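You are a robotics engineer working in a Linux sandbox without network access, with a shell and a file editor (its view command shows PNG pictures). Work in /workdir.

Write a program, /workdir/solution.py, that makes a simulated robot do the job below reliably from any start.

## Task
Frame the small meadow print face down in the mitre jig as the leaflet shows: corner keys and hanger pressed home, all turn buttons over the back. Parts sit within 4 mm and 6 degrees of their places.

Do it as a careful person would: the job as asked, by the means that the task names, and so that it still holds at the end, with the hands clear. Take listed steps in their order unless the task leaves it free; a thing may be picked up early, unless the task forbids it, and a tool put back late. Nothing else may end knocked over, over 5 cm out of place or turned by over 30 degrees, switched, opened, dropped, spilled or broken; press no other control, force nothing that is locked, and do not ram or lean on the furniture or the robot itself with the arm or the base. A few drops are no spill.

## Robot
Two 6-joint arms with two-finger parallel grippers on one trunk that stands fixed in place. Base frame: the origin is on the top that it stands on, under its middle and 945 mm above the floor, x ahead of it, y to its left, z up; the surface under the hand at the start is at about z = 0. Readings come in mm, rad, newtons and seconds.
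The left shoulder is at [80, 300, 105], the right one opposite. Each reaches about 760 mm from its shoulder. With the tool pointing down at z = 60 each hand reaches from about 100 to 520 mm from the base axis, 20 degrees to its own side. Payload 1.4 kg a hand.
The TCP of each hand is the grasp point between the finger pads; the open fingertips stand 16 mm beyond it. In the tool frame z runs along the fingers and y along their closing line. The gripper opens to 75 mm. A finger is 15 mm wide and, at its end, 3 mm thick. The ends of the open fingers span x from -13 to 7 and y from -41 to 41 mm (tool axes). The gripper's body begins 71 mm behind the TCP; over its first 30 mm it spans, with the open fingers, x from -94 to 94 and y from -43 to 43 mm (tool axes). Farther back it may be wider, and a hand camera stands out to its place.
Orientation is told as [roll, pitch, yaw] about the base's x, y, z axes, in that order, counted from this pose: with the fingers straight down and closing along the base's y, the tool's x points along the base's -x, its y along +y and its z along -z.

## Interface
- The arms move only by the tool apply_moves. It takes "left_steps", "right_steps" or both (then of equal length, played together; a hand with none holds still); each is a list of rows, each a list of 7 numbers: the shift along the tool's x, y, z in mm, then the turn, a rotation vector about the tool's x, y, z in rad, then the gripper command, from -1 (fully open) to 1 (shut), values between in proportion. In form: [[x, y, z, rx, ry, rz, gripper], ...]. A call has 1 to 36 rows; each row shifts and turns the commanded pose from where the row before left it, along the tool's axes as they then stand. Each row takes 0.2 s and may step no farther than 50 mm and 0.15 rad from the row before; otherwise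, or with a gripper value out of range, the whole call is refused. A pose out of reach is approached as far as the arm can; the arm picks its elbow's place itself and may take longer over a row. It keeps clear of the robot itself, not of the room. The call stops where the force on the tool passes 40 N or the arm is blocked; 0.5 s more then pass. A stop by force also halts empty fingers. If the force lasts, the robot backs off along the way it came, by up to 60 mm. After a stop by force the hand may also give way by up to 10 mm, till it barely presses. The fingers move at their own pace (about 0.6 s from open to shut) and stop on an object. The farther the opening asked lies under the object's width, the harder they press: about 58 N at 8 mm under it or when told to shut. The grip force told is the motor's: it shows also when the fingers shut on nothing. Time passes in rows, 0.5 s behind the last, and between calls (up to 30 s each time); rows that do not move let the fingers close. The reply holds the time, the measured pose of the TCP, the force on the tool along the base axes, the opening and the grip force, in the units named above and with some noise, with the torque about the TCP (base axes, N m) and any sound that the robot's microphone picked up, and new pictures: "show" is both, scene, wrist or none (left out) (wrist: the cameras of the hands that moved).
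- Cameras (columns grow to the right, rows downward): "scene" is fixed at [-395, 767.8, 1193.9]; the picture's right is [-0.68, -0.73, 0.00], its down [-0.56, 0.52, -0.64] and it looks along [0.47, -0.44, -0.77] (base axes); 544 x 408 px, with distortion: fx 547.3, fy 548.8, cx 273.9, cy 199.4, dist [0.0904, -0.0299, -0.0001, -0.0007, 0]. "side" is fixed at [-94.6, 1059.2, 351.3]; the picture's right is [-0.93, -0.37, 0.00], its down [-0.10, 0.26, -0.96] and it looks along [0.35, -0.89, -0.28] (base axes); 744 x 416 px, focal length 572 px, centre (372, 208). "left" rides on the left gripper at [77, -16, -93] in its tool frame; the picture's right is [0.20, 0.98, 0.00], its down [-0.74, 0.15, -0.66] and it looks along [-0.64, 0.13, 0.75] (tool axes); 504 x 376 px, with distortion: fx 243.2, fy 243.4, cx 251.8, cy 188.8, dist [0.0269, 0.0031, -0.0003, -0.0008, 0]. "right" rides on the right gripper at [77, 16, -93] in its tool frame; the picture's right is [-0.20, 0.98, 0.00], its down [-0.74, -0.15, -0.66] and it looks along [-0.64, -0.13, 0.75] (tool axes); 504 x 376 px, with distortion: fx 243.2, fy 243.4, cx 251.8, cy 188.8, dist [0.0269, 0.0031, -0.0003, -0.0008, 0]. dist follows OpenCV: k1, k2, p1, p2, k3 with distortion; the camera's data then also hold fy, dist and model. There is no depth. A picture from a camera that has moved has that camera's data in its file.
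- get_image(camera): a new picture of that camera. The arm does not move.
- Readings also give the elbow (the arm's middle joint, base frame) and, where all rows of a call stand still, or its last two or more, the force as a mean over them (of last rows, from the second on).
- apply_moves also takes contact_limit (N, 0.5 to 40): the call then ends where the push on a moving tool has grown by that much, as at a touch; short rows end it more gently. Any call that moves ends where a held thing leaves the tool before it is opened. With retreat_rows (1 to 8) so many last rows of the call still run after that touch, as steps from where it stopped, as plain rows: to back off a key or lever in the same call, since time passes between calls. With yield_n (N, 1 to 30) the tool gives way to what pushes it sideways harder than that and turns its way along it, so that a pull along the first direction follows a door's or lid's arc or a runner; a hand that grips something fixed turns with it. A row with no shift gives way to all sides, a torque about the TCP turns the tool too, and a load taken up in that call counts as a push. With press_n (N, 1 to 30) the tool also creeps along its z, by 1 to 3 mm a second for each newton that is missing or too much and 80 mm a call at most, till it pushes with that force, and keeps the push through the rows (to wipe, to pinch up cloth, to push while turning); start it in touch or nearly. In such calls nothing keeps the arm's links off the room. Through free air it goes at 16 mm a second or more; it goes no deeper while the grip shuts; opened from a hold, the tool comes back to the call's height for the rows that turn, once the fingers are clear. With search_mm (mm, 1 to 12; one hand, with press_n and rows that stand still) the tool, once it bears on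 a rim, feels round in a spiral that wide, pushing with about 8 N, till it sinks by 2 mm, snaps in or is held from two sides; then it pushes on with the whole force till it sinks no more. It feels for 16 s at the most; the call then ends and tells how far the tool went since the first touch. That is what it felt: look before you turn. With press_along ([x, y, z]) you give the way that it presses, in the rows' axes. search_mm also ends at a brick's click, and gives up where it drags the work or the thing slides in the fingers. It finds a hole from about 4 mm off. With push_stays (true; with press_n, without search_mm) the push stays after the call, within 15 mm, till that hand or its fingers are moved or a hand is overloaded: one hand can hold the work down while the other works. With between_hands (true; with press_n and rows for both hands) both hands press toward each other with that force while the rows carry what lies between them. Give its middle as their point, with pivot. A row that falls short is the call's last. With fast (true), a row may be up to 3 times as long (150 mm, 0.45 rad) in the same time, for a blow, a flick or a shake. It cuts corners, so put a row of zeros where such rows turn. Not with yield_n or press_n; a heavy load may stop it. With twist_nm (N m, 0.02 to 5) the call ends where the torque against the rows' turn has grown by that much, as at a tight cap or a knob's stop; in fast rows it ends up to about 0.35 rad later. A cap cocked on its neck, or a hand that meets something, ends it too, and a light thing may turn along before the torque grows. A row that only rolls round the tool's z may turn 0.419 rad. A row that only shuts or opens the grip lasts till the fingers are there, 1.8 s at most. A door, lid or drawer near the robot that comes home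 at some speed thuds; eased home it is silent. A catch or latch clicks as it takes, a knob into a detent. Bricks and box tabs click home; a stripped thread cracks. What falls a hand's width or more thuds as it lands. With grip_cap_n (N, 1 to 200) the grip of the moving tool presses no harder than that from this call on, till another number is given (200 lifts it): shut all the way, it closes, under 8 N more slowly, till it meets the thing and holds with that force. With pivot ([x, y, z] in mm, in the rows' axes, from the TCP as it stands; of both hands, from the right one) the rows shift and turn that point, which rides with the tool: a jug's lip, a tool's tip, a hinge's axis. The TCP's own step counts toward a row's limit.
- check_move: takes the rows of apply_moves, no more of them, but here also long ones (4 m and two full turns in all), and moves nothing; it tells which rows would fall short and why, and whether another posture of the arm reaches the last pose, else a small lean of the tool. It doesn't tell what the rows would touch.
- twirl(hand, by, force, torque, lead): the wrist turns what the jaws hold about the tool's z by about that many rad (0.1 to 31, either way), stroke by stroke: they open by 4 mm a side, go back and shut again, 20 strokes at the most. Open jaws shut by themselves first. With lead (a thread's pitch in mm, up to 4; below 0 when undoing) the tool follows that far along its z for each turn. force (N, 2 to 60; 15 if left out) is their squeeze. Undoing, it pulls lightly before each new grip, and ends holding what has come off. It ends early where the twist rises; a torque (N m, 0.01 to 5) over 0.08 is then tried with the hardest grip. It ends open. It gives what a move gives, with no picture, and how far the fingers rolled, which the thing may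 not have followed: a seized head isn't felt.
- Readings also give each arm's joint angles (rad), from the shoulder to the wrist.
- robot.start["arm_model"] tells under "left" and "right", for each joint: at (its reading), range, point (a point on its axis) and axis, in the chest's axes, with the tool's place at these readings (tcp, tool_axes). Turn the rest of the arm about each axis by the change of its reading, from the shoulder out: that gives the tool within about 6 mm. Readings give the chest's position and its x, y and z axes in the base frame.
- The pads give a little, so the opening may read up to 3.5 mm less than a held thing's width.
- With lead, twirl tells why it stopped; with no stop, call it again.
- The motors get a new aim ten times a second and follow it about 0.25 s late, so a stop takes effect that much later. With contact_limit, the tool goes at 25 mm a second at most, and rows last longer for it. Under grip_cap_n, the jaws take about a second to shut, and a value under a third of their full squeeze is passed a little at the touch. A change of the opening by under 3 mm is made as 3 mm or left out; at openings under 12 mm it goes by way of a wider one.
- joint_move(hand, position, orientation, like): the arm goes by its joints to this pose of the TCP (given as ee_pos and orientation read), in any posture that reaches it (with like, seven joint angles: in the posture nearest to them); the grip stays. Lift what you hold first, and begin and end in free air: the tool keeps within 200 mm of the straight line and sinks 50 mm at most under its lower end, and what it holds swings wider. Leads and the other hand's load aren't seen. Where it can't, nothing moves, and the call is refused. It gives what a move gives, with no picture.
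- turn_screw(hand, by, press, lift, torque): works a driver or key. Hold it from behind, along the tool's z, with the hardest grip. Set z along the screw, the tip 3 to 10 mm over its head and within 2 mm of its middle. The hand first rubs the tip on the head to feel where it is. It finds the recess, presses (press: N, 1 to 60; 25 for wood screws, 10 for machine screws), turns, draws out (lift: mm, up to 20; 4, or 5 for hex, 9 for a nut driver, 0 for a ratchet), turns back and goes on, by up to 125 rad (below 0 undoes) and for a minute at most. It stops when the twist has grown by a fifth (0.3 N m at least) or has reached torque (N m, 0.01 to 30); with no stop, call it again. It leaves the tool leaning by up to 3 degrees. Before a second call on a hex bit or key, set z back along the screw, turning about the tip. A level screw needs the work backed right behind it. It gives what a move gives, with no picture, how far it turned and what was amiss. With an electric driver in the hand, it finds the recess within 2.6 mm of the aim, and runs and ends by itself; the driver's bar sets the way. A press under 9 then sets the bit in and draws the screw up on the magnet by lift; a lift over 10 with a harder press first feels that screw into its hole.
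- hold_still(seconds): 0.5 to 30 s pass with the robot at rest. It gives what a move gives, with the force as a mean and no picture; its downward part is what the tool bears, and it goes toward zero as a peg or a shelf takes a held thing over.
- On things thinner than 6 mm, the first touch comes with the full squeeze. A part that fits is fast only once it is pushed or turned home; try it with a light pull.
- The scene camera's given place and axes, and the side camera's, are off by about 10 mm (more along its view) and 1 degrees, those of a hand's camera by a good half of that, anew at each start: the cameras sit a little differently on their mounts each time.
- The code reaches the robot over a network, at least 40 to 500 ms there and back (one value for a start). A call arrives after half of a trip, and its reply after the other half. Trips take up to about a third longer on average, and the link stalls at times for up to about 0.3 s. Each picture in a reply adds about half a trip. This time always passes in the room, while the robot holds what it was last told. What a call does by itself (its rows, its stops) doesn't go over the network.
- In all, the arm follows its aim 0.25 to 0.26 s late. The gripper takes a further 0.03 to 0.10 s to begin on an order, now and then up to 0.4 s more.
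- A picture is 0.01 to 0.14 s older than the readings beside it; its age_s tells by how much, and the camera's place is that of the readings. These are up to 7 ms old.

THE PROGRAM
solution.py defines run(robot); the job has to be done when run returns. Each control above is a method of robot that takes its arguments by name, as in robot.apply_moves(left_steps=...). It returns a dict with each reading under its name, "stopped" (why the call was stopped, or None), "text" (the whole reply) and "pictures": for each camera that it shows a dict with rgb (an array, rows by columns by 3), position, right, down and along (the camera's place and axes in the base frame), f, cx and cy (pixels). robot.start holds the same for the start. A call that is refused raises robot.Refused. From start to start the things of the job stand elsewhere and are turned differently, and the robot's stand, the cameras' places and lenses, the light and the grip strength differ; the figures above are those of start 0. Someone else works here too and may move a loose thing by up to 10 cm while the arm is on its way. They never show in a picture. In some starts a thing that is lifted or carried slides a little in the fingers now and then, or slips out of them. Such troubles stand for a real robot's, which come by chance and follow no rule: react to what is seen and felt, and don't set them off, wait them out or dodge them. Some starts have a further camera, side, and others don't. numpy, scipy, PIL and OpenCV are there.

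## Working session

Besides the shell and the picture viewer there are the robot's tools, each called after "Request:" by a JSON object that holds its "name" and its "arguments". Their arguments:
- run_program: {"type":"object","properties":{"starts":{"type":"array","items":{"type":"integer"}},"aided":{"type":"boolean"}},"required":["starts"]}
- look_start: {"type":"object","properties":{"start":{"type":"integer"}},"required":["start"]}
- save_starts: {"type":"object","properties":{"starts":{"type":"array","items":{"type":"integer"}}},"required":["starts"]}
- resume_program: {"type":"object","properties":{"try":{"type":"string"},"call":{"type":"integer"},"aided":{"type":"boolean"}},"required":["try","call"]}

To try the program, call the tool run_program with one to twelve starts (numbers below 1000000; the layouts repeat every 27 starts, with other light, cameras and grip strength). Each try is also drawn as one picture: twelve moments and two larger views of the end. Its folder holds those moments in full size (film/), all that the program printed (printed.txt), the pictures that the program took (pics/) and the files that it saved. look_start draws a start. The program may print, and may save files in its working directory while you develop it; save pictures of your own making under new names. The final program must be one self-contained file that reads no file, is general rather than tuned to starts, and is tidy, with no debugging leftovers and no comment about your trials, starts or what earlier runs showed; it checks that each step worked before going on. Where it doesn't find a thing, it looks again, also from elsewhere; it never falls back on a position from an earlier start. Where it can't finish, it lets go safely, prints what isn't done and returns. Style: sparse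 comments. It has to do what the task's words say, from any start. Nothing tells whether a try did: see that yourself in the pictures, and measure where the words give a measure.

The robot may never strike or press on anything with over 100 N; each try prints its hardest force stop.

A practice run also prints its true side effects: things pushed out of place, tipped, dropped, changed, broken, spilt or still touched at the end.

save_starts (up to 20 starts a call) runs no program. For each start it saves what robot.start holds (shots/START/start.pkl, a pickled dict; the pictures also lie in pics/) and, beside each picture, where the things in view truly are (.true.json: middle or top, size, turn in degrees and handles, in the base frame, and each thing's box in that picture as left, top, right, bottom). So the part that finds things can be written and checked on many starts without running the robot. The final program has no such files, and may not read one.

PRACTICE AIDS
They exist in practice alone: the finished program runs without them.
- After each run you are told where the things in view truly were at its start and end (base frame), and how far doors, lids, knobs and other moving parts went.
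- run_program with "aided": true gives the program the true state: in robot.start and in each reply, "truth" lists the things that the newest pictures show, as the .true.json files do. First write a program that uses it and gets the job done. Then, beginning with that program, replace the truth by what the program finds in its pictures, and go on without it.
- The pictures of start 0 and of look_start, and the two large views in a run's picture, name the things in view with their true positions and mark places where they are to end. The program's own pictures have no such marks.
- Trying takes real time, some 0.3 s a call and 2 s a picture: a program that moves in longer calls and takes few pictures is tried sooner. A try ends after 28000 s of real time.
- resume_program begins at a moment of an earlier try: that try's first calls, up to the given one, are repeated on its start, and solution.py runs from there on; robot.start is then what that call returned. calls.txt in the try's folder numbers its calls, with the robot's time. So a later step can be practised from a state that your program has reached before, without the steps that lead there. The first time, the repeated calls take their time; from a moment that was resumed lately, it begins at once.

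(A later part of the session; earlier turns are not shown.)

```bash
cd /workdir && cat src/e_arm.py src/f_job.py
```

```text
# ---------------------------------------------------------------- moving an arm

FRICTION = np.array([4.2, 15, 6, 7.5, 7.5, 7]) / 1000
SCATTER = np.array([1.2, 3, 6, 4, 2, 2]) / 1000
OPEN = 75.
FEET = np.array([(60, y + dy, 28, 48) for y in (300, -300) for dy in range(-72, 73, 24)] + [(60, y, 98, 68) for y in (300, -300)], float)


class Slipped(Failed):
    """The held thing left the fingers."""


class Short(Failed):
    """An arm fell short of a pose."""


def box(T, x0, x1, y0, y1, z0, z1):
    """An obstacle: the pose of its middle, inverted, and its half sizes."""
    low, high = np.array([x0, y0, z0]), np.array([x1, y1, z1])
    return inv(T @ pose((low + high) / 2)), abs(high - low) / 2


def box_gaps(balls, boxes):
    """Least distance from balls (x, y, z, radius) to each box."""
    M, half = np.array([b[0] for b in boxes]), np.array([b[1] for b in boxes])
    d = abs(balls[:, :3] @ M[:, :3, :3].transpose(0, 2, 1) + M[:, None, :3, 3]) - half[:, None]
    return (norm(np.maximum(d, 0), axis=2) + np.minimum(d.max(2), 0) - balls[:, 3]).min(1)


def ball_gap(a, b):
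    return (norm(a[:, None, :3] - b[None, :, :3], axis=2) - a[:, 3:] - b[:, 3]).min()


def beads(points, radius, step):
    """Balls along a polyline."""
    points = np.array(points, float)
    P = np.vstack([np.linspace(a, b, int(norm(b - a) / step) + 2) for a, b in zip(points, points[1:])])
    return np.c_[P, np.full(len(P), radius)]


def moved(T, balls):
    return np.c_[app(T, balls[:, :3]), balls[:, 3]]


FINGER_BALLS = np.vstack([
    beads([(4, 1.5, -58), (4, 1.5, 14.5), (-5, 1.5, 14.5), (-35, 2, -14), (-62, 2, -39), (-92, 2, -53), (-92, 2, -68)], 1.5, 11),
    beads([(4, 3, 3), (4, 7, -14), (4, 23, -52), (4, 23, -66), (-92, 23, -66), (-92, 23, -53), (-62, 16, -39), (-35, 7, -14)], 1.5, 14)])
LINKS, UPPER_ARM = slice(-14, None), slice(-5, -1)


class Arm:
    def __init__(self, job, name):
        self.job, self.name, self.side = job, name, 1 if name == 'left' else -1
        self.cal, self.mount = Calibration(self.side), nominal_mount(self.side)
        self.fix, self.way, self.droop, self.q = np.eye(4), np.zeros(6), np.zeros(6), None
        self.gap, self.load, self.hold = OPEN, None, np.eye(4)
        self.update(job.robot.start)
        self.aim, self.aim_known = self.read, False
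        self.body = np.array([(x, y, -82, 24) for x in (-72, -40, -8) for y in (-22, 22)] +
                             [(-44, 0, -118, 34), (80, -16 * self.side, -107, 29), (30, -8 * self.side, -120, 18)], float)
        self.parked = np.array([.85 * self.side, -.55, 1.85, 1.35, 0, 0])
        self.parked_balls = np.array([ball for ball in self.balls(self.parked) if ball[3] > 2])

    def update(self, reply):
        self.read = pose(reply[self.name + '_ee_pos'], Rotation.from_euler('xyz', reply[self.name + '_orientation']).as_matrix() @ DOWN)
        q = joints_for(self.side, self.read)
        if self.q is not None:
            self.way = np.clip(self.way + (q - self.q) / .0024, -1, 1)
        self.q, self.opening = q, reply[self.name + '_opening']
        self.force = np.array(reply[self.name + '_contact_force'])

    @property
    def T(self):
        return self.fix @ self.cal.pose(self.q, self.way)

    @property
    def other(self):
        return self.job.right if self.side > 0 else self.job.left

    def joints(self, T, way=0.):
        return self.cal.joints(inv(self.fix) @ T, way)

    # clearance

    def hand_balls(self, gap=None):
        fingers = FINGER_BALLS + [0, (self.gap if gap is None else gap) / 2, 0, 0]
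        return np.vstack([fingers, fingers * [1, -1, 1, 1], self.body])

    def balls(self, q, gap=None, loaded=True):
        T, P, A = chain(self.side, q + self.cal.offset)
        links = [[(*P[4], 36), (*(P[4] + 62 * A[4]), 44), (*((P[3] + P[4]) / 2 + 58 * A[4]), 34)],
                 np.c_[np.linspace(P[3], P[2], 6), [40, 36, 36, 40, 45, 50]], np.c_[np.linspace(P[2], P[1], 5), [45, 44, 43, 43, 45]]]
        hand = self.hand_balls(gap)
        if loaded and self.load:
            hand = np.vstack([hand, moved(self.hold, self.load.kind.balls)])
        return moved(self.fix @ self.cal.base, np.vstack([moved(T, hand)] + links))

    def clearance(self, q, gap=None, skip=(), other=True):
        """Least distance from the arm and its load to the room, the mast and the other arm, as it is or else parked."""
        if margin(q) < 0:
            return -np.inf
        B, skip = self.balls(q, gap), (*skip, self.load)
        least = min(box_gaps(B[:-1], [b for name, b in self.job.obstacles.items() if name not in skip]).min(),
                    (norm(B[:, :2], axis=1) - B[:, 3]).min() - 55, ball_gap(B[:LINKS.start], np.vstack([FEET, B[UPPER_ARM]])))
        return min(least, ball_gap(B, self.other.balls(self.other.q)) - 10 if other else ball_gap(B, self.other.parked_balls) - 35)

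    def room(self, T, gap=None, skip=(), other=False):
        return self.clearance(self.joints(T), gap, skip, other)

    # rows

    def send(self, aims, gap=None):
        """Plays these commanded poses."""
        self.gap = self.gap if gap is None else gap
        grip = float(np.clip(1 - 2 * self.gap / OPEN, -1, 1))
        path = [self.aim]
        for aim in aims:
            distance, angle = apart(path[-1], aim)
            n, last = int(max(distance / 45, angle / 8)) + 1, path[-1]
            path += [blend(last, aim, (i + 1) / n) for i in range(n)]
        rows = [[*map(float, untwist(inv(a) @ b)), grip] for a, b in zip(path, path[1:])]
        for i in range(0, len(rows), 36):
            lead = self.aim @ inv(self.read)
            reply = self.job.call('apply_moves', **{self.name + '_steps': rows[i:i + 36]})
            if reply['stopped'] or any('reach' in key for key in reply):
                self.aim, self.aim_known = self.read if reply['stopped'] or i else lead @ self.read, False
                if 'left the tool' in (reply['stopped'] or ''):
                    raise Slipped(f'something slipped out of the {self.name} hand')
                raise Short(f"the {self.name} arm was stopped: {reply['stopped'] or 'out of reach'}")
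        self.aim = path[-1]

    def aim_at(self, q):
        return chain(self.side, np.clip(q, LOW - .03, HIGH + .03))[0]

    def lag(self):
        """How far each joint's command leads it, beyond what holds it against gravity."""
        return joints_for(self.side, self.aim) - self.q - self.droop

    def follow(self, qs, learn=True):
        """Goes through these joint angles, leading each joint by its friction."""
        lead, aims, first, last = np.clip(self.lag() / FRICTION, -1, 1), [], self.q, self.q
        for q in qs:
            lead = np.clip(lead + (q - last) / .002, -1, 1)
            aims.append(self.aim_at(q + self.droop + lead * FRICTION))
            last = q
        self.send(aims + aims[-1:])
        if learn:
            self.droop = self.droop + .4 * (abs(self.q - first) > .015) * np.clip(self.lag() - lead * FRICTION, -.02, .02)

    def settle(self, T, across=.5, height=.8, angle=.8, point=(0, 0, TIP), tries=14, way=UP):
        """Brings a point of the tool to its place in small steps, by the joints that are likeliest to get it there."""
        weights = np.diag(1 / np.r_[across, across, height, [rad(angle)] * 3])
        weights[:2, 2] = -way[:2] / way[2] / across
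        for _ in range(tries):
            now = self.T
            e = weights @ np.r_[app(T, point) - app(now, point), rotvec(T[:3, :3] @ now[:3, :3].T)]
            if max(norm(e[:2]), abs(e[2]), norm(e[3:])) < 1:
                return True
            ideal, P, A = chain(self.side, self.q + self.cal.offset)
            J = weights @ np.c_[np.cross(A, app(ideal, point) - P), A].T
            options = []
            for used in list(itertools.product((False, True), repeat=6))[1:]:
                dq = np.zeros(6)
                dq[list(used)] = np.linalg.lstsq(J[:, used], e, rcond=None)[0]
                scatter = np.minimum(SCATTER, .4 * SCATTER + .4 * abs(dq)) * used
                options.append((norm(e - J @ dq) ** 2 + norm(J * scatter) ** 2, dq))
            dq = min(options, key=lambda o: o[0])[1]
            lag, sign = self.lag(), np.sign(dq)
            lag = np.where(dq == 0, lag, sign * np.clip(lag * sign, .8 * FRICTION, FRICTION + .02))
            self.send([self.aim_at(self.q + self.droop + lag + dq)] * 2)
        return False

    def dip(self, T, point, rise, depth):
        """Lowers a point of the tool through its place at T by the shoulder alone, while friction holds the other joints."""
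        q, shoulder = self.joints(T), np.eye(6)[1]
        _, P, A = chain(self.side, q + self.cal.offset)
        way = np.cross(A[1], app(T, point) - P[1])
        start = self.fix @ self.cal.pose(q + shoulder * rise / way[2])
        self.move(start, 8)
        n = _S['calls']  # DEV
        self.settle(start, .35, 1.6, 1, point, 18, way)
        e = app(self.T, point) - app(T, point); say('dip', _S['calls'] - n, e - way * e[2] / way[2], e[2]); q0 = self.q  # DEV
        angle = (app(T, point)[2] - depth - app(self.T, point)[2]) / way[2] + FRICTION[1]
        rest = self.q + self.droop + self.lag() / 2
        self.send([self.aim_at(rest + shoulder * (angle - self.lag()[1] / 2) * t) for t in (0, .4, .7, 1, 1)])
        e = app(self.T, point) - app(T, point); say('dipped', e - way * e[2] / way[2], e[2], (self.q - q0) * 1000, self.force)  # DEV

    def wiggle(self, T, radius, turns=2, start=None):
        """Circles on the way to a pose, so that friction holds neither the joints nor a part that is being set in."""
        angles = np.arange(8 * turns + 3) * np.pi / 4
        radii = radius * np.minimum(1, np.minimum(angles + .8, angles[-1] - angles) / 2.3)
        centres = [T if start is None else blend(start, T, t) for t in ramp(angles, 0, angles[-8])]
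        qs = [self.joints(shift(r * np.cos(a), r * np.sin(a)) @ centre) for r, a, centre in zip(radii, angles, centres)]
        if min(map(margin, qs)) < -.03:
            return self.move(T)
        self.send([self.aim_at(q + self.droop) for q in qs])

    def line(self, T, step=25., start=None):
        start = self.T if start is None else start
        distance, angle = apart(start, T)
        n = int(max(distance / step, angle / min(6, step / 2))) + 1
        return [self.joints(blend(start, T, (i + 1) / n)) for i in range(n)]

    def move(self, T, step=15.):
        """Straight to a pose, without looking for obstacles."""
        qs = self.line(T, step)
        if min(map(margin, qs)) < -.03:
            raise Failed(f'the {self.name} arm cannot reach')
        self.follow(qs)

    def over(self, T, height):
        """The pose so much higher and, beside the arm's foot, a little away from it."""
        out = T[:2, 3] - [60, 300 * self.side]
        return shift(*out / norm(out) * .45 * height * ramp(norm(out), 175, 135), height) @ T

    def above(self, T, height):
        """The same, leaning forward where the arm is at its end."""
        heading = rad(self.heading_to(T[:3, 3]))
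        for lean in range(0, 50, 4):
            goal = pose(self.over(T, height)[:3, 3], rot(rad(lean) * np.array([np.sin(heading), -np.cos(heading), 0])) @ T[:3, :3])
            if margin(self.joints(goal)) > .01:
                return goal
        raise Failed(f'the {self.name} arm cannot rise')

    def lift(self, height, step=15.):
        first = self.over(self.T, min(height, 25))
        if height > 25 and margin(self.joints(first)) > 0:
            return self.follow(self.line(first, step) + self.line(self.above(self.T, height), step, first))
        return self.move(self.above(self.T, height), step)

    def fingers(self, gap):
        self.send([self.aim] * 3, gap)

    def push(self, force):
        """Bears down till something snaps home or the force is reached, and comes back."""
        start, depth = self.aim, 0.
        while not self.job.snapped and self.force[2] < force and depth < 85:
            depth += np.clip((force - self.force[2]) / 1.2, 3, 12)
            self.send([shift(z=-depth) @ start] * 3)
            say('push', depth, self.force, app(self.T, (0, 0, TIP)), self.job.snapped)
        self.send([shift(z=-depth * t) @ start for t in (.7, .4, .1)])

    def renew_aim(self):
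        """A stop or a push leaves the commanded pose unknown; this sets it anew, in free air."""
        if not self.aim_known:
            angles = Rotation.from_matrix(self.read[:3, :3] @ DOWN).as_euler('xyz')
            aim = self.read
            with suppress(self.job.robot.Refused):
                self.job.call('joint_move', hand=self.name, position=aim[:3, 3].tolist(), orientation=angles.tolist(),
                              like=self.job.reply[self.name + '_joint angles'])
                self.aim, self.aim_known = aim, True

    # planning

    def between(self, a, b):
        n = int(max(abs(b - a).max() / .09, apart(chain(self.side, a)[0], chain(self.side, b)[0])[0] / 28)) + 1
        return [a + (b - a) * (i + 1) / n for i in range(n)]

    def route(self, goal, skip=()):
        """Legs of joint angles that lead to the goal, clear of everything."""
        start = self.q
        ends = self.clearance(np.clip(start, LOW, HIGH), skip=skip), self.clearance(goal, skip=skip)
        if ends[1] < 0:
            raise Failed(f'the {self.name} arm has no room at its goal')
        near = [chain(self.side, q)[0][:3, 3] for q in (start, goal)]

        def free(qs):
            for q in qs:
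                if margin(q) < -.035:
                    return False
                p = chain(self.side, q)[0][:3, 3]
                need = min([18] + [e - 3 + .15 * norm(p - at) for e, at in zip(ends, near)])
                if self.clearance(np.clip(q, LOW, HIGH), skip=skip) < need:
                    return False
            return True

        line = self.line(self.fix @ self.cal.pose(goal))
        if free(line) and abs(np.diff([start] + line, axis=0)).max() < .3:
            return [line]
        if free(self.between(start, goal)):
            return [self.between(start, goal)]
        trees = [(start, None)], [(goal, None)]
        for i in range(1500):
            spread = .15 + i / 400
            target = np.clip(start + (goal - start) * self.job.random.random() +
                             self.job.random.normal(0, spread, 6) * [1, .8, .8, 1, .6, 1], LOW + .12, HIGH - .12)
            joined = []
            for tree in trees:
                node = min(tree, key=lambda n: norm(n[0] - target))
                if free(self.between(node[0], target)[::-1]):
                    tree.append((target, node))
                    joined.append(tree[-1])
            if len(joined) == 2:
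                path = []
                for node in joined:
                    path.reverse()
                    while node:
                        path.append(node[0])
                        node = node[1]
                legs, i = [], 0
                while i < len(path) - 1:
                    j = next(j for j in range(len(path) - 1, i, -1) if j <= i + 1 or free(self.between(path[i], path[j])))
                    legs.append(self.between(path[i], path[j]))
                    i = j
                return legs
        raise Failed(f'the {self.name} arm finds no way')

    def travel(self, T, skip=()):
        if apart(self.T, T)[0] > 90 and margin(self.cal.joints(T)) > 0:
            self.fix = np.eye(4)
        if self.other.in_way(self, T):
            self.other.park()
        self.go(self.joints(T), skip)

    def go(self, q, skip=()):
        for last in False, False, True:
            try:
                self.renew_aim()
                for leg in self.route(q, skip):
                    self.follow(leg)
                return
            except Short:
                if last:
                    raise

    def in_way(self, mover, T):
        if self.load is not None or margin(mover.joints(T)) < 0:
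            return False
        return ball_gap(mover.balls(mover.joints(T)), self.balls(self.q)) < 80

    def park(self):
        if abs(self.q - self.parked).max() > .1:
            self.go(self.parked)

    # looking

    def look(self):
        self.send([self.aim])
        data = self.job.call('get_image', camera=self.name)['pictures'][self.name]
        pic = Picture(data, self.mount, self.opening, self.T @ self.mount)
        pic.data, self.picture = data, pic
        pic.hide(np.vstack([self.balls(self.q)[LINKS], self.other.balls(self.other.q, loaded=False)]))
        return pic

    def viewpoint(self, target, distance, heading, tilt, roll=0., ahead=20.):
        """Tool pose whose camera has the target this far off, in the free part of its picture."""
        R = downward((0, 0, 0), heading, tilt, roll)[:3, :3]
        ray = R @ np.array([-np.sin(rad(ahead)), .06 * self.side, np.cos(rad(ahead))])
        return pose(np.asarray(target) - ray * distance - R @ self.mount[:3, 3], R)

    def heading_to(self, p):
        return np.degrees(np.arctan2(p[1] - 300 * self.side, p[0] - 60))

    def view(self, target, distance, heading=None, tilt=0., ahead=20.):
        """Goes to the nearest possible viewpoint to the one asked for, and takes a picture."""
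        self.gap = self.gap if self.load else OPEN
        heading = self.heading_to(target) if heading is None else heading
        options = itertools.product((0, 15, -15, 30, -30, 50, -50, 75, -75, 105, -105, 180), (0, -15, 10, 20, 32, 45),
                                    (0, 25, 55, 90), (0, -12, 12))
        for dh, dt, dd, da in sorted(options, key=lambda o: abs(o[0]) + 2 * abs(o[1]) + .7 * o[2] + 1.5 * abs(o[3])):
            T = self.viewpoint(target, distance + dd, heading + dh, tilt + dt, 0, ahead + da)
            if margin(self.joints(T)) > .03 and self.room(T, other=self.other.load is not None) > 14:
                self.travel(T)
                return self.job.look(self)
        raise Failed(f'the {self.name} arm cannot look there')


# ---------------------------------------------------------------- the job

class Station:
    """The robot, the jig and what stands around them."""

    def __init__(self, robot):
        self.robot, self.reply, self.calibrated, self.snapped = robot, robot.start, False, False
        self.random = np.random.default_rng(0)
        self.left, self.right = Arm(self, 'left'), Arm(self, 'right')
        self.arms = self.left, self.right
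        room = np.eye(4)
        self.obstacles = {'bench': box(room, -300, 900, -1200, 1200, -100, 0), 'wall': box(room, 640, 900, -1200, 1200, 0, 900),
                          'leaflet': box(room, 430, 640, -330, 380, 0, 150), 'unseen': box(room, 230, 640, -700, 700, 0, 135)}

    def call(self, name, **arguments):
        reply = getattr(self.robot, name)(**arguments)
        self.snapped |= 'snap' in (reply.get('heard') or '')
        if 'left_ee_pos' in reply:
            self.reply = reply
            for arm in self.arms:
                arm.update(reply)
        return reply

    def look(self, arm):
        return arm.look()

    def spot_jig(self, pic):
        """The jig's fit in a picture, starting from its arrow on the blue plate."""
        best = None
        for blob in pic.blobs('yellow', 120):
            P = pic.on_level(blob, JIG_LEVEL + PLATE_TOP)
            middle = P.mean(0)
            around = pic.read('blue', middle + np.array(ring(circle(45), 0)))
            if (around > .5).sum() < 9:
                continue
            for yaw in range(0, 360, 20):
                T = flat(middle[0], middle[1], JIG_LEVEL, yaw)
                probes = app(T, ring([(22, 0), (3, 18), (3, -18), (-22, 0), (-12, 20), (-12, -20), (22, 17), (22, -17)], PLATE_TOP))
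                if np.nansum((pic.read('yellow', probes) - .5) * np.repeat([1, -1], 4)) > 2.4:
                    fit = Fit([pic], JIG, T, [20, 20, 25, 6, 6, 10], (25, 16, 10, 6, 3, 2))
                    best = fit if best is None or fit.count > best.count else best
        return best if best and best.share > .6 and best.count > 150 else None

    def find_jig(self):
        for arm in self.arms:
            arm.lift(50)
        for arm in self.arms:
            arm.park()
        for y, arm in itertools.product((60, -60, 180), self.arms):
            fit = self.spot_jig(arm.view((300, y * arm.side, 0), 360, -60 * arm.side, 15))
            if fit:
                return flat(*fit.T[:2, 3], JIG_LEVEL, yaw_of(fit.T))
        raise Failed('the jig was not found')

    def set_jig(self, J):
        self.jig = J
        self.obstacles['jig'] = box(J, -108, 108, -135, 135, -JIG_LEVEL, 0)
        self.obstacles['plate'] = box(J, -58, 58, -84, 84, 0, PLATE_TOP)
        for a, b in itertools.product((1, -1), repeat=2):
            self.obstacles[f'side block {a} {b}'] = box(J, a * 90, a * 104, b * 70, b * 129, 0, 10)
            self.obstacles[f'end block {a} {b}'] = box(J, a * 45, a * 104, b * 115, b * 129, 0, 10)
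        self.set_leaflet(J @ shift(125, 0, -JIG_LEVEL), 260)

    def set_leaflet(self, T, half):
        self.obstacles['leaflet'] = box(T @ turn(y=30), -5, 200, -half, half, 0, 310)

    def find_leaflet(self, pics):
        starts = [self.jig @ shift(138, y, -JIG_LEVEL) for y in (0, 28, -28, 56, -56)]
        fit = best_fit(pics, LEAFLET.among(starts[0], [(JIG, self.jig)]), starts, [10, 20, 0, 0, 0, 3], (25, 16, 10, 6, 3, 2), .6)
        say('leaflet', fit.share, tw(inv(self.jig) @ fit.T))
        if fit.share > .42:
            self.set_leaflet(fit.T, 212)

    def calibration_poses(self, arm, count):
        """Well spread views of the jig."""
        poses = []
        for _ in range(3000):
            heading, tilt, roll, distance = self.random.uniform((-115, -15, -25, 185), (115, 50, 25, 260))
            T = arm.viewpoint(self.jig[:3, 3], distance, arm.heading_to(self.jig[:3, 3]) + heading, tilt, roll)
            if margin(arm.joints(T)) > .1 and arm.room(T) > 25:
                poses.append(T)
            if len(poses) == 150:
                break
        Q = np.array([arm.joints(T) for T in poses]) * [3, 2, 2, 1.5, 1.5, 1]
        chosen = [int(norm(Q - Q.mean(0), axis=1).argmin())]
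        while len(chosen) < count:
            chosen.append(int(norm(Q[:, None] - Q[chosen], axis=2).min(1).argmax()))
        return [poses[i] for i in sorted(chosen, key=lambda i: Q[i, 5])]

    def calibrate(self):
        """Learns where each camera sits and how each arm's readings err, from views of the jig."""
        rough = self.find_jig()
        self.set_jig(rough)
        self.obstacles['unseen'] = box(rough, -70, 340, -800, -165, -JIG_LEVEL, 123)
        self.obstacles['low'] = box(np.eye(4), 0, 640, -700, 750, 0, 30)
        views, pics, x = [], [], np.zeros(63)
        for arm in self.arms:
            arm.other.park()
            shots = []
            for i, T in enumerate(self.calibration_poses(arm, 9)):
                arm.gap = (OPEN, 45)[i % 2]
                arm.travel(T)
                shots.append((arm.look(), arm.q, arm.way))
            arm.mount, share = fit_mount([s[0] for s in shots], arm.side)
            for pic, q, way in shots:
                pic = Picture(pic.data, arm.mount, pic.opening, arm.cal.pose(q, way) @ arm.mount)
                fit = self.spot_jig(pic)
                if fit:
                    views.append((arm.side, q, way, arm.mount @ inv(pic.T) @ fit.T))
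                    pics.append(pic)
            if share < .5 or sum(v[0] == arm.side for v in views) < 5:
                raise Failed(f'the {arm.name} camera could not be calibrated')
            for _ in range(2):
                x, cals, J = fit_calibration(views, rough, x)
            self.left.cal, self.right.cal = cals[1], cals[-1]
            self.set_jig(J)
            arm.gap = OPEN
            arm.park()
        for pic, (*_, seen) in zip(pics, views):
            pic.T = self.jig @ inv(seen) @ pic.mount
        self.find_leaflet(pics)
        self.calibrated = True
```

```bash
cd /workdir && cat src/g_things.py
```

```text
# ---------------------------------------------------------------- finding the loose parts

class Kind:
    """A sort of part: its looks, its extent, and its grasps; the rough ones only get it out of a tight spot."""

    def __init__(self, name, shape, extent, balls, width, grasps, rough=(), turns=(0,)):
        self.name, self.shape, self.extent, self.balls, self.width, self.turns = name, shape, extent, balls, width, turns
        self.grasps, self.exact = [*grasps, *rough], len(grasps)


class Thing:
    def __init__(self, kind, T, score=0.):
        self.kind, self.T, self.score, self.placed = kind, T, score, False

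    def box(self):
        return box(self.T, *self.kind.extent)

    def distance(self, p):
        return box_gaps(np.array([[*p, 0]]), [self.box()])[0]


def grasp(x, y, z, heading, pitch):
    """Tool pose on a part, with the fingers' lowest corner at height z."""
    return downward((x, y, z + 5.7 * abs(np.sin(rad(pitch)))), heading, pitch) @ shift(z=-TIP)


def rough_grasps(z):
    return [(2 + abs(pitch) / 15 + 3 * (heading % 90 > 0), grasp(0, 0, z, heading, pitch))
            for heading in range(0, 360, 18) for pitch in (0, 18, 35, 50, -20)]


def moulding_kind(name):
    half = LENGTHS[name] / 2
    balls = np.vstack([beads([(14 - half, 0, 11), (half - 14, 0, 11)], 15, 14), beads([(3 - half, -12, 11), (half - 3, -12, 11)], 5, 60)])
    grasps = [(abs(x) / 20 + (pitch / 14) ** 2, grasp(x, -3, 10.5, heading, pitch))
              for x in (0, 22, -22, 40, -40) for heading in (0, 180) for pitch in (0, 12, 25, 40, -10)]
    return Kind(name, MOULDINGS[name], (-half, half, -15, 15, 0, DEPTH), balls, 24., grasps)


def edge_grasp(name, x, y, direction):
    """Tool pose that pinches a sheet at this point of its edge, the fingers pointing this way in its plane."""
    return flat(x, y, THICKNESS[name] / 2, direction) @ pose(R=np.array([[0., 0, 1], [-1, 0, 0], [0, -1, 0]])) @ shift(z=BITE - TIP)


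def sheet_kind(name):
    w, h = SHEET
    outline = ring(rect(-w, w, -h, h, 6), 1)
    balls = np.vstack([beads(outline + outline[:1], 8, 20), beads([(0, -45, 1), (0, 45, 1)], 8, 50)])
    grasps = [(abs(y + 35) / 40 + pitch / 15 + max(0, 2 * pitch + .6 * y - 35) / 3, edge_grasp(name, w, y, 180 + pitch))
              for y in (-76, -62, -35, -22) for pitch in (0, 12, 22, 30, 38, 44, 50)]
    return Kind(name, SHEETS[name], (-w, w, -h, h, 0, THICKNESS[name]), balls, THICKNESS[name], grasps)


BITE = 17.
SMALL = 'key', 'hanger'
KINDS = {name: moulding_kind(name) for name in LENGTHS} | {name: sheet_kind(name) for name in THICKNESS}
KINDS['key'] = Kind('key', KEY, (-10, 10, -6, 6, 0, 16), beads([(-5, 0, 7), (5, 0, 7)], 7, 10), 20.,
                    [(abs(pitch) / 10, grasp(0, 0, 8, heading, pitch)) for heading in (90, -90) for pitch in (0, 10, 22, 35, -10)],
                    rough_grasps(6), (0, 180))
KINDS['hanger'] = Kind('hanger', HANGER, (-9, 28, -9, 9, 0, 9), beads([(0, 0, 7), (20, 0, 7)], 8, 10), 18.,
                       [((pitch / 12) ** 2 + abs(wrap(heading, 180)) / 30, grasp(0, 0, 1, heading, pitch))
                        for heading in (0, 180, 15, -15, 165, -165) for pitch in (0, 10, 20, 30, -10)], rough_grasps(3))


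def lying(T, level):
    return flat(T[0, 3], T[1, 3], level, yaw_of(T))


def spot_mouldings(pics, jig, cell=2.5):
    """Mouldings in these pictures: a match of their footprints in a view from above, then of their outlines."""
    X, Y = np.meshgrid(np.arange(-40, 660, cell), np.arange(-720, 880, cell), indexing='ij')
    on_jig = (abs(app(inv(jig), np.stack([X, Y, X * 0], -1))[..., :2]) < [108, 135]).all(-1)
    level, total, count = on_jig * (JIG_LEVEL + PLATE_TOP), np.zeros(X.shape), np.zeros(X.shape)
    for pic in pics:
        seen = np.minimum(*[pic.read('solid', np.stack([X, Y, level + z], -1)) for z in (3, 18)])
        weight = ~np.isnan(seen) / (1 + (np.hypot(X - pic.T[0, 3], Y - pic.T[1, 3]) / 200) ** 4)
        total, count = total + weight * np.nan_to_num(seen - .5), count + weight
    top = (total / (count + .01)).astype(np.float32)
    u, v = np.meshgrid(*[np.arange(-56, 57) * cell] * 2, indexing='ij')
    guesses = []
    for name, length in LENGTHS.items():
        scores = []
        for yaw in rad(np.arange(0, 180, 4)):
            along, across = abs(u * np.cos(yaw) + v * np.sin(yaw)) - length / 2, abs(v * np.cos(yaw) - u * np.sin(yaw))
            parts = (along < -20) & (across < 9), (along < -20) & (across > 18) & (across < 26), (along > 0) & (along < 18) & (across < 12)
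            kernel = sum(w * part / part.sum() for w, part in zip((1.2, -.5, -.3), parts))
            scores.append(cv2.filter2D(top, -1, kernel.astype(np.float32), borderType=cv2.BORDER_CONSTANT))
        best, yaws = np.max(scores, 0), np.argmax(scores, 0) * 4.
        for i, j in np.argwhere((best > .42) & (best == cv2.dilate(best, np.ones((9, 9))))):
            guesses.append((best[i, j], KINDS[name], flat(X[i, j], Y[i, j], level[i, j], yaws[i, j])))
    found = []
    for _, kind, T in sorted(guesses, key=lambda g: -g[0])[:24]:
        if any(thing.distance(T[:3, 3]) < 3 for thing in found):
            continue
        others = [(thing.kind.shape, thing.T) for thing in found]
        near = sorted((pic for pic in pics if pic.pixels(app(T, [(x, 0, 10) for x in (-80, -40, 0, 40, 80)]))[1].sum() > 1),
                      key=lambda pic: norm(pic.T[:3, 3] - T[:3, 3]))[:3]
        slack = [6, 4, 6] if T[2, 3] else [1, .5, .5]
        fit = max((Fit(near, kind.shape.among(S, others), S, [10, 5, *slack, 4], (10, 6, 4, 2))
                   for S in (T @ shift(y=3), T @ turn(z=180) @ shift(y=3))), key=lambda fit: fit.share)
        fit = best_fit(near, kind.shape.among(fit.T, others), [fit.T @ shift(x) for x in (0, 6, -6)], [5, 2, *slack, 1], good=.7)
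        beyond = app(fit.T, [[(a * (kind.extent[1] + 6), -6, z) for z in (2, 11, 20)] for a in (1, -1)])
        if fit.share > .5 and fit.count > 60 and np.any([pic.read('solid', beyond) < .2 for pic in pics], (0, 2)).all():
            found.append(Thing(kind, fit.T if T[2, 3] else lying(fit.T, 0), fit.share * fit.count ** .5))
    return found


def brass_patches(pic, ground):
    """Middles of the brass-coloured patches that are about as large as a key or a hanger."""
    for blob in pic.blobs('brass', 25):
        level = ground(pic, blob.mean(0))
        if level is not None:
            middle = pic.on_level(blob.mean(0), level + 7)
            distance = norm(middle - pic.T[:3, 3])
            if distance < 560 and 80 < len(blob) * (distance / pic.f[0]) ** 2 / norm(pic.ray(blob.mean(0))) ** 3 < 1000:
                yield middle


def spot_small(pic, middle):
    """The key or hanger that makes this patch, by its silhouette; None if neither does."""
    level, r = middle[2] - 7, int(30 * pic.f[0] / app(inv(pic.T), middle)[2])
    uv = (pic.pixels(middle[None])[0].round() + np.stack(np.meshgrid(*[np.arange(-r, r + 1, 1 + r // 25)] * 2), -1)).reshape(-1, 2)
    uv = uv[(uv >= 0).all(1) & (uv < pic.size).all(1)]
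    uv = uv[grab(pic.hidden, uv) < .5]
    labels = grab(cv2.connectedComponents((pic.maps['brass'] > .5).astype(np.uint8))[1].astype(np.float32), uv)
    close = norm(uv - pic.pixels(middle[None])[0], axis=1) < .35 * r
    D, brass = pic.ray(uv), np.isin(labels, labels[close]) & (labels > 0)
    guesses = []
    for kind in KINDS['key'], KINDS['hanger']:
        for yaw in range(0, 360 // len(kind.turns), 12):
            T = flat(middle[0], middle[1], level, yaw) @ shift(-np.mean(kind.extent[:2]) * .7)
            inside = kind.shape.seen_material(inv(pic.T) @ T, D) != 'none'
            guesses.append(((inside & brass).sum() / ((inside | brass).sum() + 1), kind, T))
    fits = [(Fit([pic], kind.shape, T, [4, 4, .5, .5, .5, 12], (5, 3, 2, 2)), kind)
            for overlap, kind, T in sorted(guesses, key=lambda g: -g[0])[:5] if overlap > .5]
    if fits:
        fit, kind = max(fits, key=lambda f: f[0].share)
        if fit.share > .7 and fit.count > 14:
            return Thing(kind, lying(fit.T, level), fit.share * fit.count ** .5)


def rack_shape(names):
    shape = Shape().join(HOLDER)
    for name in set(names) - {'glazing'}:
        shape.join(SHEETS[name], in_rack(name))
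    return shape


def spot_rack(pic, names):
    """Fit of the rack with these sheets in it, from the best match of its brown parts."""
    shape, best, guesses = rack_shape(names), None, []
    for blob in sorted(pic.blobs('solid', 350), key=len, reverse=True):
        guess = pic.on_level(blob.mean(0), 35)
        if 200 < guess[0] < 640 and all(norm(guess - other) > 110 for other in guesses):
            guesses.append(guess)
    for guess in guesses[:2]:
        middle, r = pic.pixels(np.array([[*guess[:2], 50.]]))[0][0], int(190 * pic.f[0] / norm(pic.T[:3, 3] - guess))
        uv = (middle + np.stack(np.meshgrid(*[np.arange(-r, r, max(3, r // 22))] * 2), -1)).reshape(-1, 2)
        uv = uv[(uv >= 0).all(1) & (uv < pic.size).all(1)]
        uv = uv[grab(pic.hidden, uv) < .5] if len(uv) else uv
        if len(uv) < 200:
            continue
        D, brown = pic.ray(uv), grab(pic.maps['solid'], uv)

        def score(v):
            seen = shape.seen_material(inv(pic.T) @ flat(v[0], v[1], 0, v[2]), D)
            return np.where((seen == 'holder') | (seen == 'back'), brown - .45, -.2 * brown * (seen != 'none')).sum()

        starts = [np.array([guess[0] + x, guess[1] + y, yaw]) for x in (-50, 0, 50) for y in range(-90, 91, 18) for yaw in (-30, -15, 0, 15, 30)]
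        for v in sorted(starts, key=score)[-3:]:
            for step in 16, 8, 8, 4, 4, 2:
                v = max((v + np.array(d) * [1.5, .7, .5] * step for d in itertools.product((0, -1, 1), repeat=3)), key=score)
            fit = Fit([pic], shape, flat(v[0], v[1], 0, v[2]), [6, 6, 2, .4, .4, 3], (9, 6, 4, 3, 2))
            best = fit if best is None or fit.count * fit.share > best.count * best.share else best
    return best if best and best.share > .55 and best.count > 150 else None
```

```bash
cd /workdir && cat src/h_handling.py
```

```text
# ---------------------------------------------------------------- picking and placing

class Lost(Failed):
    """A part is not where it was."""


class Handler(Station):
    """Keeps track of the loose parts and carries them."""

    def __init__(self, robot):
        super().__init__(robot)
        self.things, self.rack, self.racked, self.floor = [], None, {}, PLATE_TOP

    def put(self, thing, T):
        thing.T = T
        self.obstacles[thing] = thing.box()
        if thing not in self.things:
            self.things.append(thing)

    def forget(self, thing):
        self.things.remove(thing)
        del self.obstacles[thing]

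    def named(self, *names):
        return [thing for thing in self.things if thing.kind.name in names]

    def scene(self, thing, T):
        """The thing's shape at T among whatever may hide it."""
        held = [arm.load for arm in self.arms]
        others = [(t.kind.shape, t.T) for t in self.things if t is not thing and t not in held and t.distance(T[:3, 3]) < 170]
        return thing.kind.shape.among(T, others + [(JIG, self.jig)] * bool(norm(T[:2, 3] - self.jig[:2, 3]) < 200))

    def level_at(self, p):
        x, y, _ = abs(app(inv(self.jig), p))
        if any(thing.placed and thing.distance([*p[:2], JIG_LEVEL + LIP]) < -3 for thing in self.named(*LENGTHS)):
            return JIG_LEVEL + DEPTH
        return JIG_LEVEL + self.floor if x < 60 and y < 86 else JIG_LEVEL if x < 108 and y < 135 else 0.

    def ground(self, pic, uv):
        """Height of the ground under a small brass part at this pixel; None where the brass belongs to something else."""
        fixed = [app(self.jig @ slot, (x, 2, 0)) for name, slot in SIDES.values() for x in PIVOTS[name]]
        fixed += [thing.T[:3, 3] for thing in self.named('key') if thing.placed]
        if norm((pic.on_level(uv, JIG_LEVEL + DEPTH + 3) - fixed)[:, :2], axis=1).min() < 21:
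            return None
        if self.floor == PLATE_TOP and norm((pic.on_level(uv, JIG_LEVEL + PLATE_TOP) - self.jig[:3, 3])[:2]) < 28:
            return None
        levels = JIG_LEVEL + DEPTH, JIG_LEVEL + self.floor, JIG_LEVEL
        level = next((z for z in levels if self.level_at(pic.on_level(uv, z + 7)) == z), 0.)
        ball = np.array([[*pic.on_level(uv, level + 7), 0]])
        return level if box_gaps(ball, [self.obstacles['leaflet'], self.obstacles['holder']]).min() > 0 else None

    def spot(self, pics, names):
        """Adds the parts of these sorts that are new in the pictures; gives the brass patches that it saw."""
        long = names[0] in LENGTHS
        patches = [] if long else [p for p in brass_patches(pics[-1], self.ground) if -20 < p[0] < 600 and abs(p[1] - self.jig[1, 3]) < 620]
        for thing in spot_mouldings(pics, self.jig) if long else filter(None, (spot_small(pics[-1], p) for p in patches)):
            rivals = [other for other in self.named(*(LENGTHS if long else SMALL)) if other.distance(thing.T[:3, 3]) < 9]
            if -20 < thing.T[0, 3] < 600 and all(not other.placed and other.score < thing.score for other in rivals):
                for other in rivals:
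                    self.forget(other)
                self.put(thing, thing.T)
        return patches

    def find_rack(self):
        self.racked = self.racked or {name: Thing(KINDS[name], None) for name in THICKNESS}
        x, y = (420, self.jig[1, 3] - 350) if self.rack is None else self.rack[:2, 3] - [25, 10]
        for aside, heading in (0, 0), (100, 15), (-100, -10), (0, 25), (0, -25), (200, 0), (-200, 0):
            fit = spot_rack(self.right.view(np.array([x, y + aside, 40.]), 340, heading, 15, 15), self.racked)
            if fit:
                say('rack', fit.share, fit.count, fit.T[:3, 3], yaw_of(fit.T))
                return self.set_rack(lying(fit.T, 0))
        if self.rack is None:
            raise Failed('the sheets were not found')

    def set_rack(self, T):
        self.rack = T
        self.obstacles.pop('unseen', None)
        self.obstacles['holder'] = box(T, -60, 60, -95, 95, 0, 26)
        for name, thing in self.racked.items():
            self.put(thing, T @ in_rack(name))
            self.obstacles[thing] = box(thing.T, *(thing.kind.extent + np.array([0, 5, -6, 6, -3, 3])))

    def vantages(self, arm, cells):
        """Poses from which this arm's camera looks at the bench, each with how well it shows each cell."""
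        pic, found = Picture(arm.picture.data, arm.mount, OPEN), []
        for _ in range(700):
            x, y, heading, tilt, roll, distance = self.random.uniform((80, -150, -115, -15, -35, 270), (480, 680, 115, 40, 35, 370))
            target = np.array([x, y * arm.side, 0])
            T = arm.viewpoint(target, distance, arm.heading_to(target) + heading, tilt, roll)
            q = arm.joints(T)
            if margin(q) > .05 and T[2, 3] > 150 and arm.clearance(q, OPEN, other=False) > 25:
                pic.T = T @ arm.mount
                rays = cells - pic.T[:3, 3]
                seen = pic.pixels(cells)[1] & ~covered(rays, moved(pose(-pic.T[:3, 3]), arm.balls(q)[LINKS]))
                if self.racked:
                    M, half = box(self.rack, -90, 90, -82, 78, 0, 134)
                    seen &= cast(np.c_[np.vstack([np.eye(3), -np.eye(3)]), -np.tile(half, 2)] @ M, pic.T[:3, 3], rays) > 1
                found.append((arm, T, seen * ramp(norm(rays, axis=1), 470, 380) * ramp(-rays[:, 2] / norm(rays, axis=1), .55, .75)))
        return found

    def close_look(self, p):
        for arm in sorted(self.arms, key=lambda arm: abs(p[1] - 300 * arm.side)):
            with suppress(Failed):
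                return [arm.view(p, 210)]
        return []

    def search(self, wanted, near, spread=230.):
        """Looks over the bench, first around a place, till the wanted number of each sort is known."""
        cells = np.array([(x, y, 10.) for x in range(20, 620, 25) for y in range(-690, 760, 25)])
        cells = cells[(abs(app(inv(self.jig), cells)[:, :2] - [400, 0]) > [270, 220]).any(1)]
        weight = np.exp(-.5 * (norm((cells - near)[:, :2], axis=1) / spread) ** 2) + .01
        pics, vantages, patches, followed = [], [], [], []
        while any(len(self.named(name)) < n for name, n in wanted.items()):
            if len(pics) == 28:
                raise Failed('not found: ' + ', '.join(name for name, n in wanted.items() if len(self.named(name)) < n))
            patches = [p for p in patches if all(thing.distance(p) > 14 for thing in self.named(*SMALL))
                       and all(norm(p - q) > 30 for q in followed)]
            if patches and len(followed) < len(pics) / 2:
                followed.append(min(patches, key=lambda p: norm(p - near)))
                say('patch', followed[-1])
                pics += self.close_look(followed[-1])
            else:
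                vantages = vantages or [v for arm in self.arms for v in self.vantages(arm, cells)]
                arm, T, seen = vantages.pop(int(np.argmax([v[2] @ weight for v in vantages])))
                arm.gap = OPEN
                arm.travel(T)
                pics.append(self.look(arm))
                weight *= 1 - .85 * seen
            patches += self.spot(pics[-6:], list(wanted))

    def look(self, arm):
        """A picture; if the jig is in it, it corrects the arm's idea of where it is."""
        pic = arm.look()
        if self.calibrated and norm(pic.T[:3, 3] - self.jig[:3, 3]) < 330:
            for holder in self.arms:
                if holder.load:
                    holder.load.T = holder.T @ holder.hold
            others = [(t.kind.shape, t.T) for t in self.things if t.distance(self.jig[:3, 3]) < 170]
            fit = Fit([pic], JIG.among(self.jig, others), self.jig, [.7, .7, .5, .1, .1, .12], (5, 3, 2, 2))
            say('anchor', fit.share, fit.count, tw(inv(self.jig) @ fit.T))
            if fit.share > .6 and fit.share * fit.count > 28:
                arm.fix = self.jig @ inv(fit.T) @ arm.fix
                pic.T = arm.T @ arm.mount
        return pic

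    def refit(self, thing, pics, slack=(5, 5, 1.2, .5, .5, 5)):
        starts = [thing.T @ shift(x) for x in (0, -4, 4, -9, 9)]
        fit = best_fit(pics, self.scene(thing, thing.T), starts, slack, (10, 7, 5, 3, 2))
        say('refit', fit.share, fit.count, tw(inv(thing.T) @ fit.T))
        return fit.T if fit.share > .55 and fit.count > 14 else None

    def grips(self, thing, T, among=None):
        """Cost of each grip, an arm and the number of a grasp, by which the thing can be taken or left at T."""
        costs, skip = {}, (thing, *self.beneath(T))
        for arm, i in itertools.product(self.arms, range(len(thing.kind.grasps))) if among is None else among:
            cost, G = thing.kind.grasps[i]
            q = arm.joints(T @ G)
            raised = q if margin(q) < .02 else arm.joints(arm.over(T @ G, 22))
            spare = min(margin(q), margin(raised))
            if spare > .02:
                room = arm.clearance(q, thing.kind.width + 14, skip, False)
                if 1 < room < 12:
                    room = min(room, arm.clearance(raised, thing.kind.width + 14, skip, False))
                if room > 1:
                    costs[arm, i] = cost + .15 / min(spare, .3) + 18 / min(room, 9) - 1.5
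        return costs

    def beneath(self, T):
        """The obstacles on which a thing at T may rest."""
        return 'low', 'bench', *('plate', 'jig', *(t for t in self.named(*THICKNESS) if t.placed)) * bool(T[2, 3] > JIG_LEVEL / 2)

    def rests(self, thing, on_plate):
        """Free places to change the grip at: on the jig's centre plate, or on the bench beside the jig."""
        if not on_plate:
            side = np.sign(thing.T[1, 3] - self.jig[1, 3])
            places = [flat(x, side * y, -JIG_LEVEL, yaw) for x in (-60, 10) for y in (200, 270, 340) for yaw in range(0, 360, 20)]
        elif thing.kind.name in LENGTHS:
            places = [flat(0, y, PLATE_TOP, yaw) for y in (0, 12, 24, 38, -24) for yaw in range(0, 360, 15)]
        else:
            places = [flat(x, y, self.floor, yaw) for x, y in ((0, 55), (0, -55), (-30, -45), (-30, 45)) for yaw in range(0, 360, 30)]
        skip = thing, *self.beneath(self.jig @ places[0])
        boxes = [b for name, b in self.obstacles.items() if name not in skip]
        return [self.jig @ T for T in places if box_gaps(moved(self.jig @ T, thing.kind.balls), boxes).min() > (4 if on_plate else 15)]

    def plan(self, thing, goal, failed):
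        """Cost, grip and end of the first carry on the best way to the goal, and whether it is the last."""
        starts = {grip: cost + 6 * failed[grip] for grip, cost in self.grips(thing, thing.T).items()}
        exact = list(itertools.product(self.arms, range(thing.kind.exact)))
        starts = {grip: cost for grip, cost in starts.items() if grip in exact or cost < min(starts.values()) + 2}
        onward, rests = {}, []

        def offer(T, grips, extra, last):
            for grip, cost in grips.items():
                if grip not in onward or cost + extra < onward[grip][0]:
                    onward[grip] = cost + extra, T, last

        def best(grips):
            ways = [(cost + onward[grip][0], grip, *onward[grip][1:]) for grip, cost in grips.items() if grip in onward]
            return min(ways, key=lambda way: way[0], default=(np.inf, None, None, False))

        for angle in thing.kind.turns:
            offer(goal @ turn(z=angle), self.grips(thing, goal @ turn(z=angle), exact), 0, True)
        for on_plate, any_grip, enough in (True, False, 12), (False, False, 25), (True, True, 999), (False, True, 999):
            if not starts or best(starts)[0] < enough:
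                break
            among = list(dict.fromkeys([*starts, *(exact if any_grip else onward)]))
            rests += [(T, self.grips(thing, T, among)) for T in self.rests(thing, on_plate)]
            for T, grips in rests * 2:
                offer(T, grips, 7 + best(grips)[0], False)
        return best(starts)

    def pick(self, arm, thing, i):
        """Looks again from close by and grips; False if the thing lies elsewhere now."""
        kind, G = thing.kind, thing.kind.grasps[i][1]
        hover = arm.above(thing.T @ G, 60)
        arm.gap = OPEN if arm.room(hover, OPEN) > 8 else kind.width + 15
        arm.travel(hover)
        for height in (16,) if kind.name in LENGTHS else (20, 16):
            T = self.refit(thing, [self.look(arm)])
            if T is None:
                raise Lost(f'the {kind.name} is gone')
            distance, angle = apart(T, thing.T)
            level = self.level_at(T[:3, 3])
            self.put(thing, lying(T, (T[2, 3] + level) / 2) if abs(T[2, 3] - level) < 4 and T[2, 2] > np.cos(rad(2)) else T)
            if distance > 9 or angle > 12:
                return False
            goal = thing.T @ G
            if arm.gap == OPEN:
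                arm.fingers(kind.width + 15)
            arm.move(arm.over(goal, height))
        arm.settle(arm.over(goal, 16), 1.5, 3, 1.5, tries=4)
        arm.move(goal)
        arm.settle(goal, 1, 1, 1.5, tries=4)
        if apart(arm.T, goal)[0] < 3.5:
            hold = inv(arm.T) @ thing.T
            arm.fingers(0)
            say('grip', arm.opening, tw(inv(goal) @ arm.T))
            if (-4.5 < arm.opening - kind.width < 2) if i < kind.exact else (5 < arm.opening < 26):
                arm.load, arm.hold = thing, squared(hold, G)
                arm.lift(65)
                return True
            arm.fingers(kind.width + 15)
        arm.lift(60)
        raise Lost(f'the {kind.name} was missed')

    def check_hold(self, arm):
        """Measures how the load sits in the fingers; gives the picture."""
        thing = arm.load
        if arm.opening < thing.kind.width / 4:
            raise Slipped(f'the {thing.kind.name} slipped out')
        pic = self.look(arm)
        T, hand = arm.T @ arm.hold, inv(arm.hold)
        pads = T @ flat(*app(hand, (0, 0, TIP - 4)), yaw_of(hand @ turn(z=90)) + 90)
        spins = (0, 12, -12) if thing.kind.name == 'hanger' else (0,)
        spin = 5 if len(spins) > 1 else .2
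        shape = Shape().join(thing.kind.shape, inv(pads) @ T)
        starts = [T @ turn(z=a) @ inv(T) @ pads @ shift(x) for x in (0, -3, 3) for a in spins]
        firm = thing.kind.name == 'key'
        fit = best_fit([pic], shape, starts, [2, .2, .35 if firm else .8, .2, .2 if firm else .6, spin], good=.9)
        if fit.share < .75:
            tilts = (0,) if firm else (0, -10, 10, -20, 20)
            starts = [pads @ shift(z=z) @ turn(y=a) for a in tilts for z in (-2, -5, -8)]
            slid = best_fit([pic], shape, starts, [1.5, .2, 3, .2, 1 if firm else 8, spin], (11, 7, 5, 3, 2))
            x, _, z = app(inv(pads), slid.T[:3, 3])
            fit = slid if slid.share > fit.share + .08 and abs(x) < 4 and -11 < z < 2.5 else fit
        say('hold', fit.share, fit.count, tw(inv(pads) @ fit.T))
        if fit.share > .5:
            arm.hold = inv(arm.T) @ fit.T @ inv(pads) @ T
        return pic

    def let_go(self, arm, T):
        thing = arm.load
        arm.fingers(thing.kind.width + 11)
        arm.load = None
        self.put(thing, T)

    def bear(self, arm, T, across=None, **tolerances):
        """Takes the load straight to this pose, closely if a tolerance is given; gives its offset from it."""
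        arm.move(T @ inv(arm.hold), 8)
        if across:
            arm.settle(T @ inv(arm.hold), across, point=arm.hold[:3, 3], **tolerances)
        return self.offset(arm, T)

    def offset(self, arm, T):
        error = inv(T) @ arm.T @ arm.hold
        say('offset', tw(error), arm.force)
        return error[:3, 3]

    def stand_back(self, arm, thing):
        """Rises from a thing that was let go, and looks from two sides how it lies."""
        arm.lift(25)
        arm.gap = OPEN
        arm.lift(35)
        pics, middle = [self.look(arm)], thing.T[:3, 3]
        heading = yaw_of(arm.T @ pose(R=DOWN))
        heading += 75 * np.sign(wrap(arm.heading_to(middle) - heading))
        pics.append(arm.view(middle, 150 + thing.kind.extent[1] / 2, heading, 10))
        T = self.refit(thing, pics, (3, 3, 3, 3, 3, 3))
        if T is None:
            raise Lost(f'the {thing.kind.name} is not where it was put')
        self.put(thing, T)

    def point_at(self, at):
        """Brings the shut fingertips of the better placed hand over a point; gives the arm and its pose on the point."""
        options = []
        for arm, aside, pitch in itertools.product(self.arms, (0, 35, -35), (0, 15, 30)):
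            T = grasp(*at, arm.heading_to(at) + aside, pitch)
            spare = min(margin(arm.joints(shift(z=z) @ T)) for z in (-30, 40))
            if spare > .05:
                options.append((10 * min(spare, .25) + min(arm.room(shift(z=30) @ T, 0), 20) / 5 - pitch / 15 - abs(aside) / 60, arm, T))
        if not options:
            raise Failed('the frame is out of reach')
        _, arm, T = max(options, key=lambda option: option[0])
        arm.gap = OPEN
        arm.travel(shift(z=40) @ T)
        self.look(arm)
        arm.fingers(0)
        return arm, T

    def set_down(self, arm, goal):
        thing = arm.load
        self.bear(arm, shift(z=7) @ goal, 1.5, height=3, angle=1.5, tries=3)
        self.bear(arm, shift(z=-1.5) @ goal)
        self.let_go(arm, lying(arm.T @ arm.hold, goal[2, 3]))
        arm.lift(40)

    def carry(self, arm, goal):
        arm.travel(arm.above(goal @ inv(arm.hold), 45))
        self.check_hold(arm)

    def put_aside(self, arm):
        """Sets the load down at the nearest free place that the arm reaches with it as it is held."""
        thing = arm.load
        for T in sorted(self.rests(thing, True) + self.rests(thing, False), key=lambda T: sum(apart(T, arm.T @ arm.hold))):
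            tool = T @ inv(arm.hold)
            if min(margin(arm.joints(shift(z=z) @ tool)) for z in (0, 30)) > .08 and arm.room(tool, thing.kind.width + 12, self.beneath(T)) > 3:
                self.carry(arm, T)
                return self.set_down(arm, T)
        raise Failed(f'there is no place for the {thing.kind.name}')

    def recover(self, arm, thing, trouble):
        """Frees the hand after a mishap; gives the place where the thing is likeliest to be."""
        try:
            if isinstance(trouble, (Lost, Slipped)):
                raise trouble
            if not arm.load:
                arm.fingers(max(arm.gap, thing.kind.width + 11))
            arm.other.park()
            if arm.clearance(arm.q, other=False) < 5:
                with suppress(Short):
                    arm.lift(35)
            if arm.load:
                self.put_aside(arm)
        except (Lost, Slipped):
            self.forget(thing)
            if arm.load:
                thing.T, arm.load = arm.T, None
        return thing.T[:3, 3]

    def next_carry(self, goals, failed):
        """The first goal to which a way is known, the part for it, and the way."""
        for k, (name, goal) in enumerate(goals):
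            loose = [thing for thing in self.named(name) if not thing.placed]
            loose = [thing for thing in loose if thing.distance(goal[:3, 3]) < 10] or loose
            way, thing = min(((self.plan(thing, goal, failed), thing) for thing in loose), key=lambda pair: pair[0][0])
            if way[0] < np.inf:
                say('plan', name, thing.T[:3, 3], way[0], way[1][0].name, way[1][1], way[2][:3, 3], yaw_of(way[2]), way[3])
                return k, thing, way[1:]

    def fit_all(self, goals, fit_in, near):
        """Brings a part of the named sort to each goal, where fit_in sets it in and tells whether that worked."""
        wanted, failed, spread = Counter(name for name, _ in goals), Counter(), 230.
        for _ in range(8 + 4 * len(goals)):
            self.search(wanted, near, spread)
            found = self.next_carry(goals, failed)
            if not found:
                say('TROUBLE no way', [(t.kind.name, t.T[:3, 3]) for t in self.named(*wanted) if not t.placed])
                failed['no way'] += 1
                if failed['no way'] > 2:
                    break
                for thing in [thing for thing in self.named(*wanted) if not thing.placed]:
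                    self.forget(thing)
                continue
            k, thing, ((arm, i), T, last) = found
            try:
                if self.pick(arm, thing, i):
                    self.carry(arm, T)
                    if not last:
                        self.set_down(arm, T)
                        if i >= thing.kind.exact:
                            self.forget(thing)
                            near, spread = T[:3, 3], 60.
                    elif fit_in(arm, T):
                        thing.placed, failed = True, Counter()
                        del goals[k]
                        if not goals:
                            return
                    else:
                        say('TROUBLE not home')
                        failed[arm, i] += 1
            except Failed as trouble:
                say('TROUBLE', trouble)
                failed[arm, i] += 1
                near, spread = self.recover(arm, thing, trouble), 90.
        raise Failed(f'a {goals[0][0]} could not be fitted')


def squared(hold, G):
    """How a thing sits once the pads have centred and aligned it: only the shifts and the turn in their plane remain."""
    v = untwist(hold @ G)
    return twist(v * [1, 0, 1, 0, 1, 0]) @ inv(G)
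```

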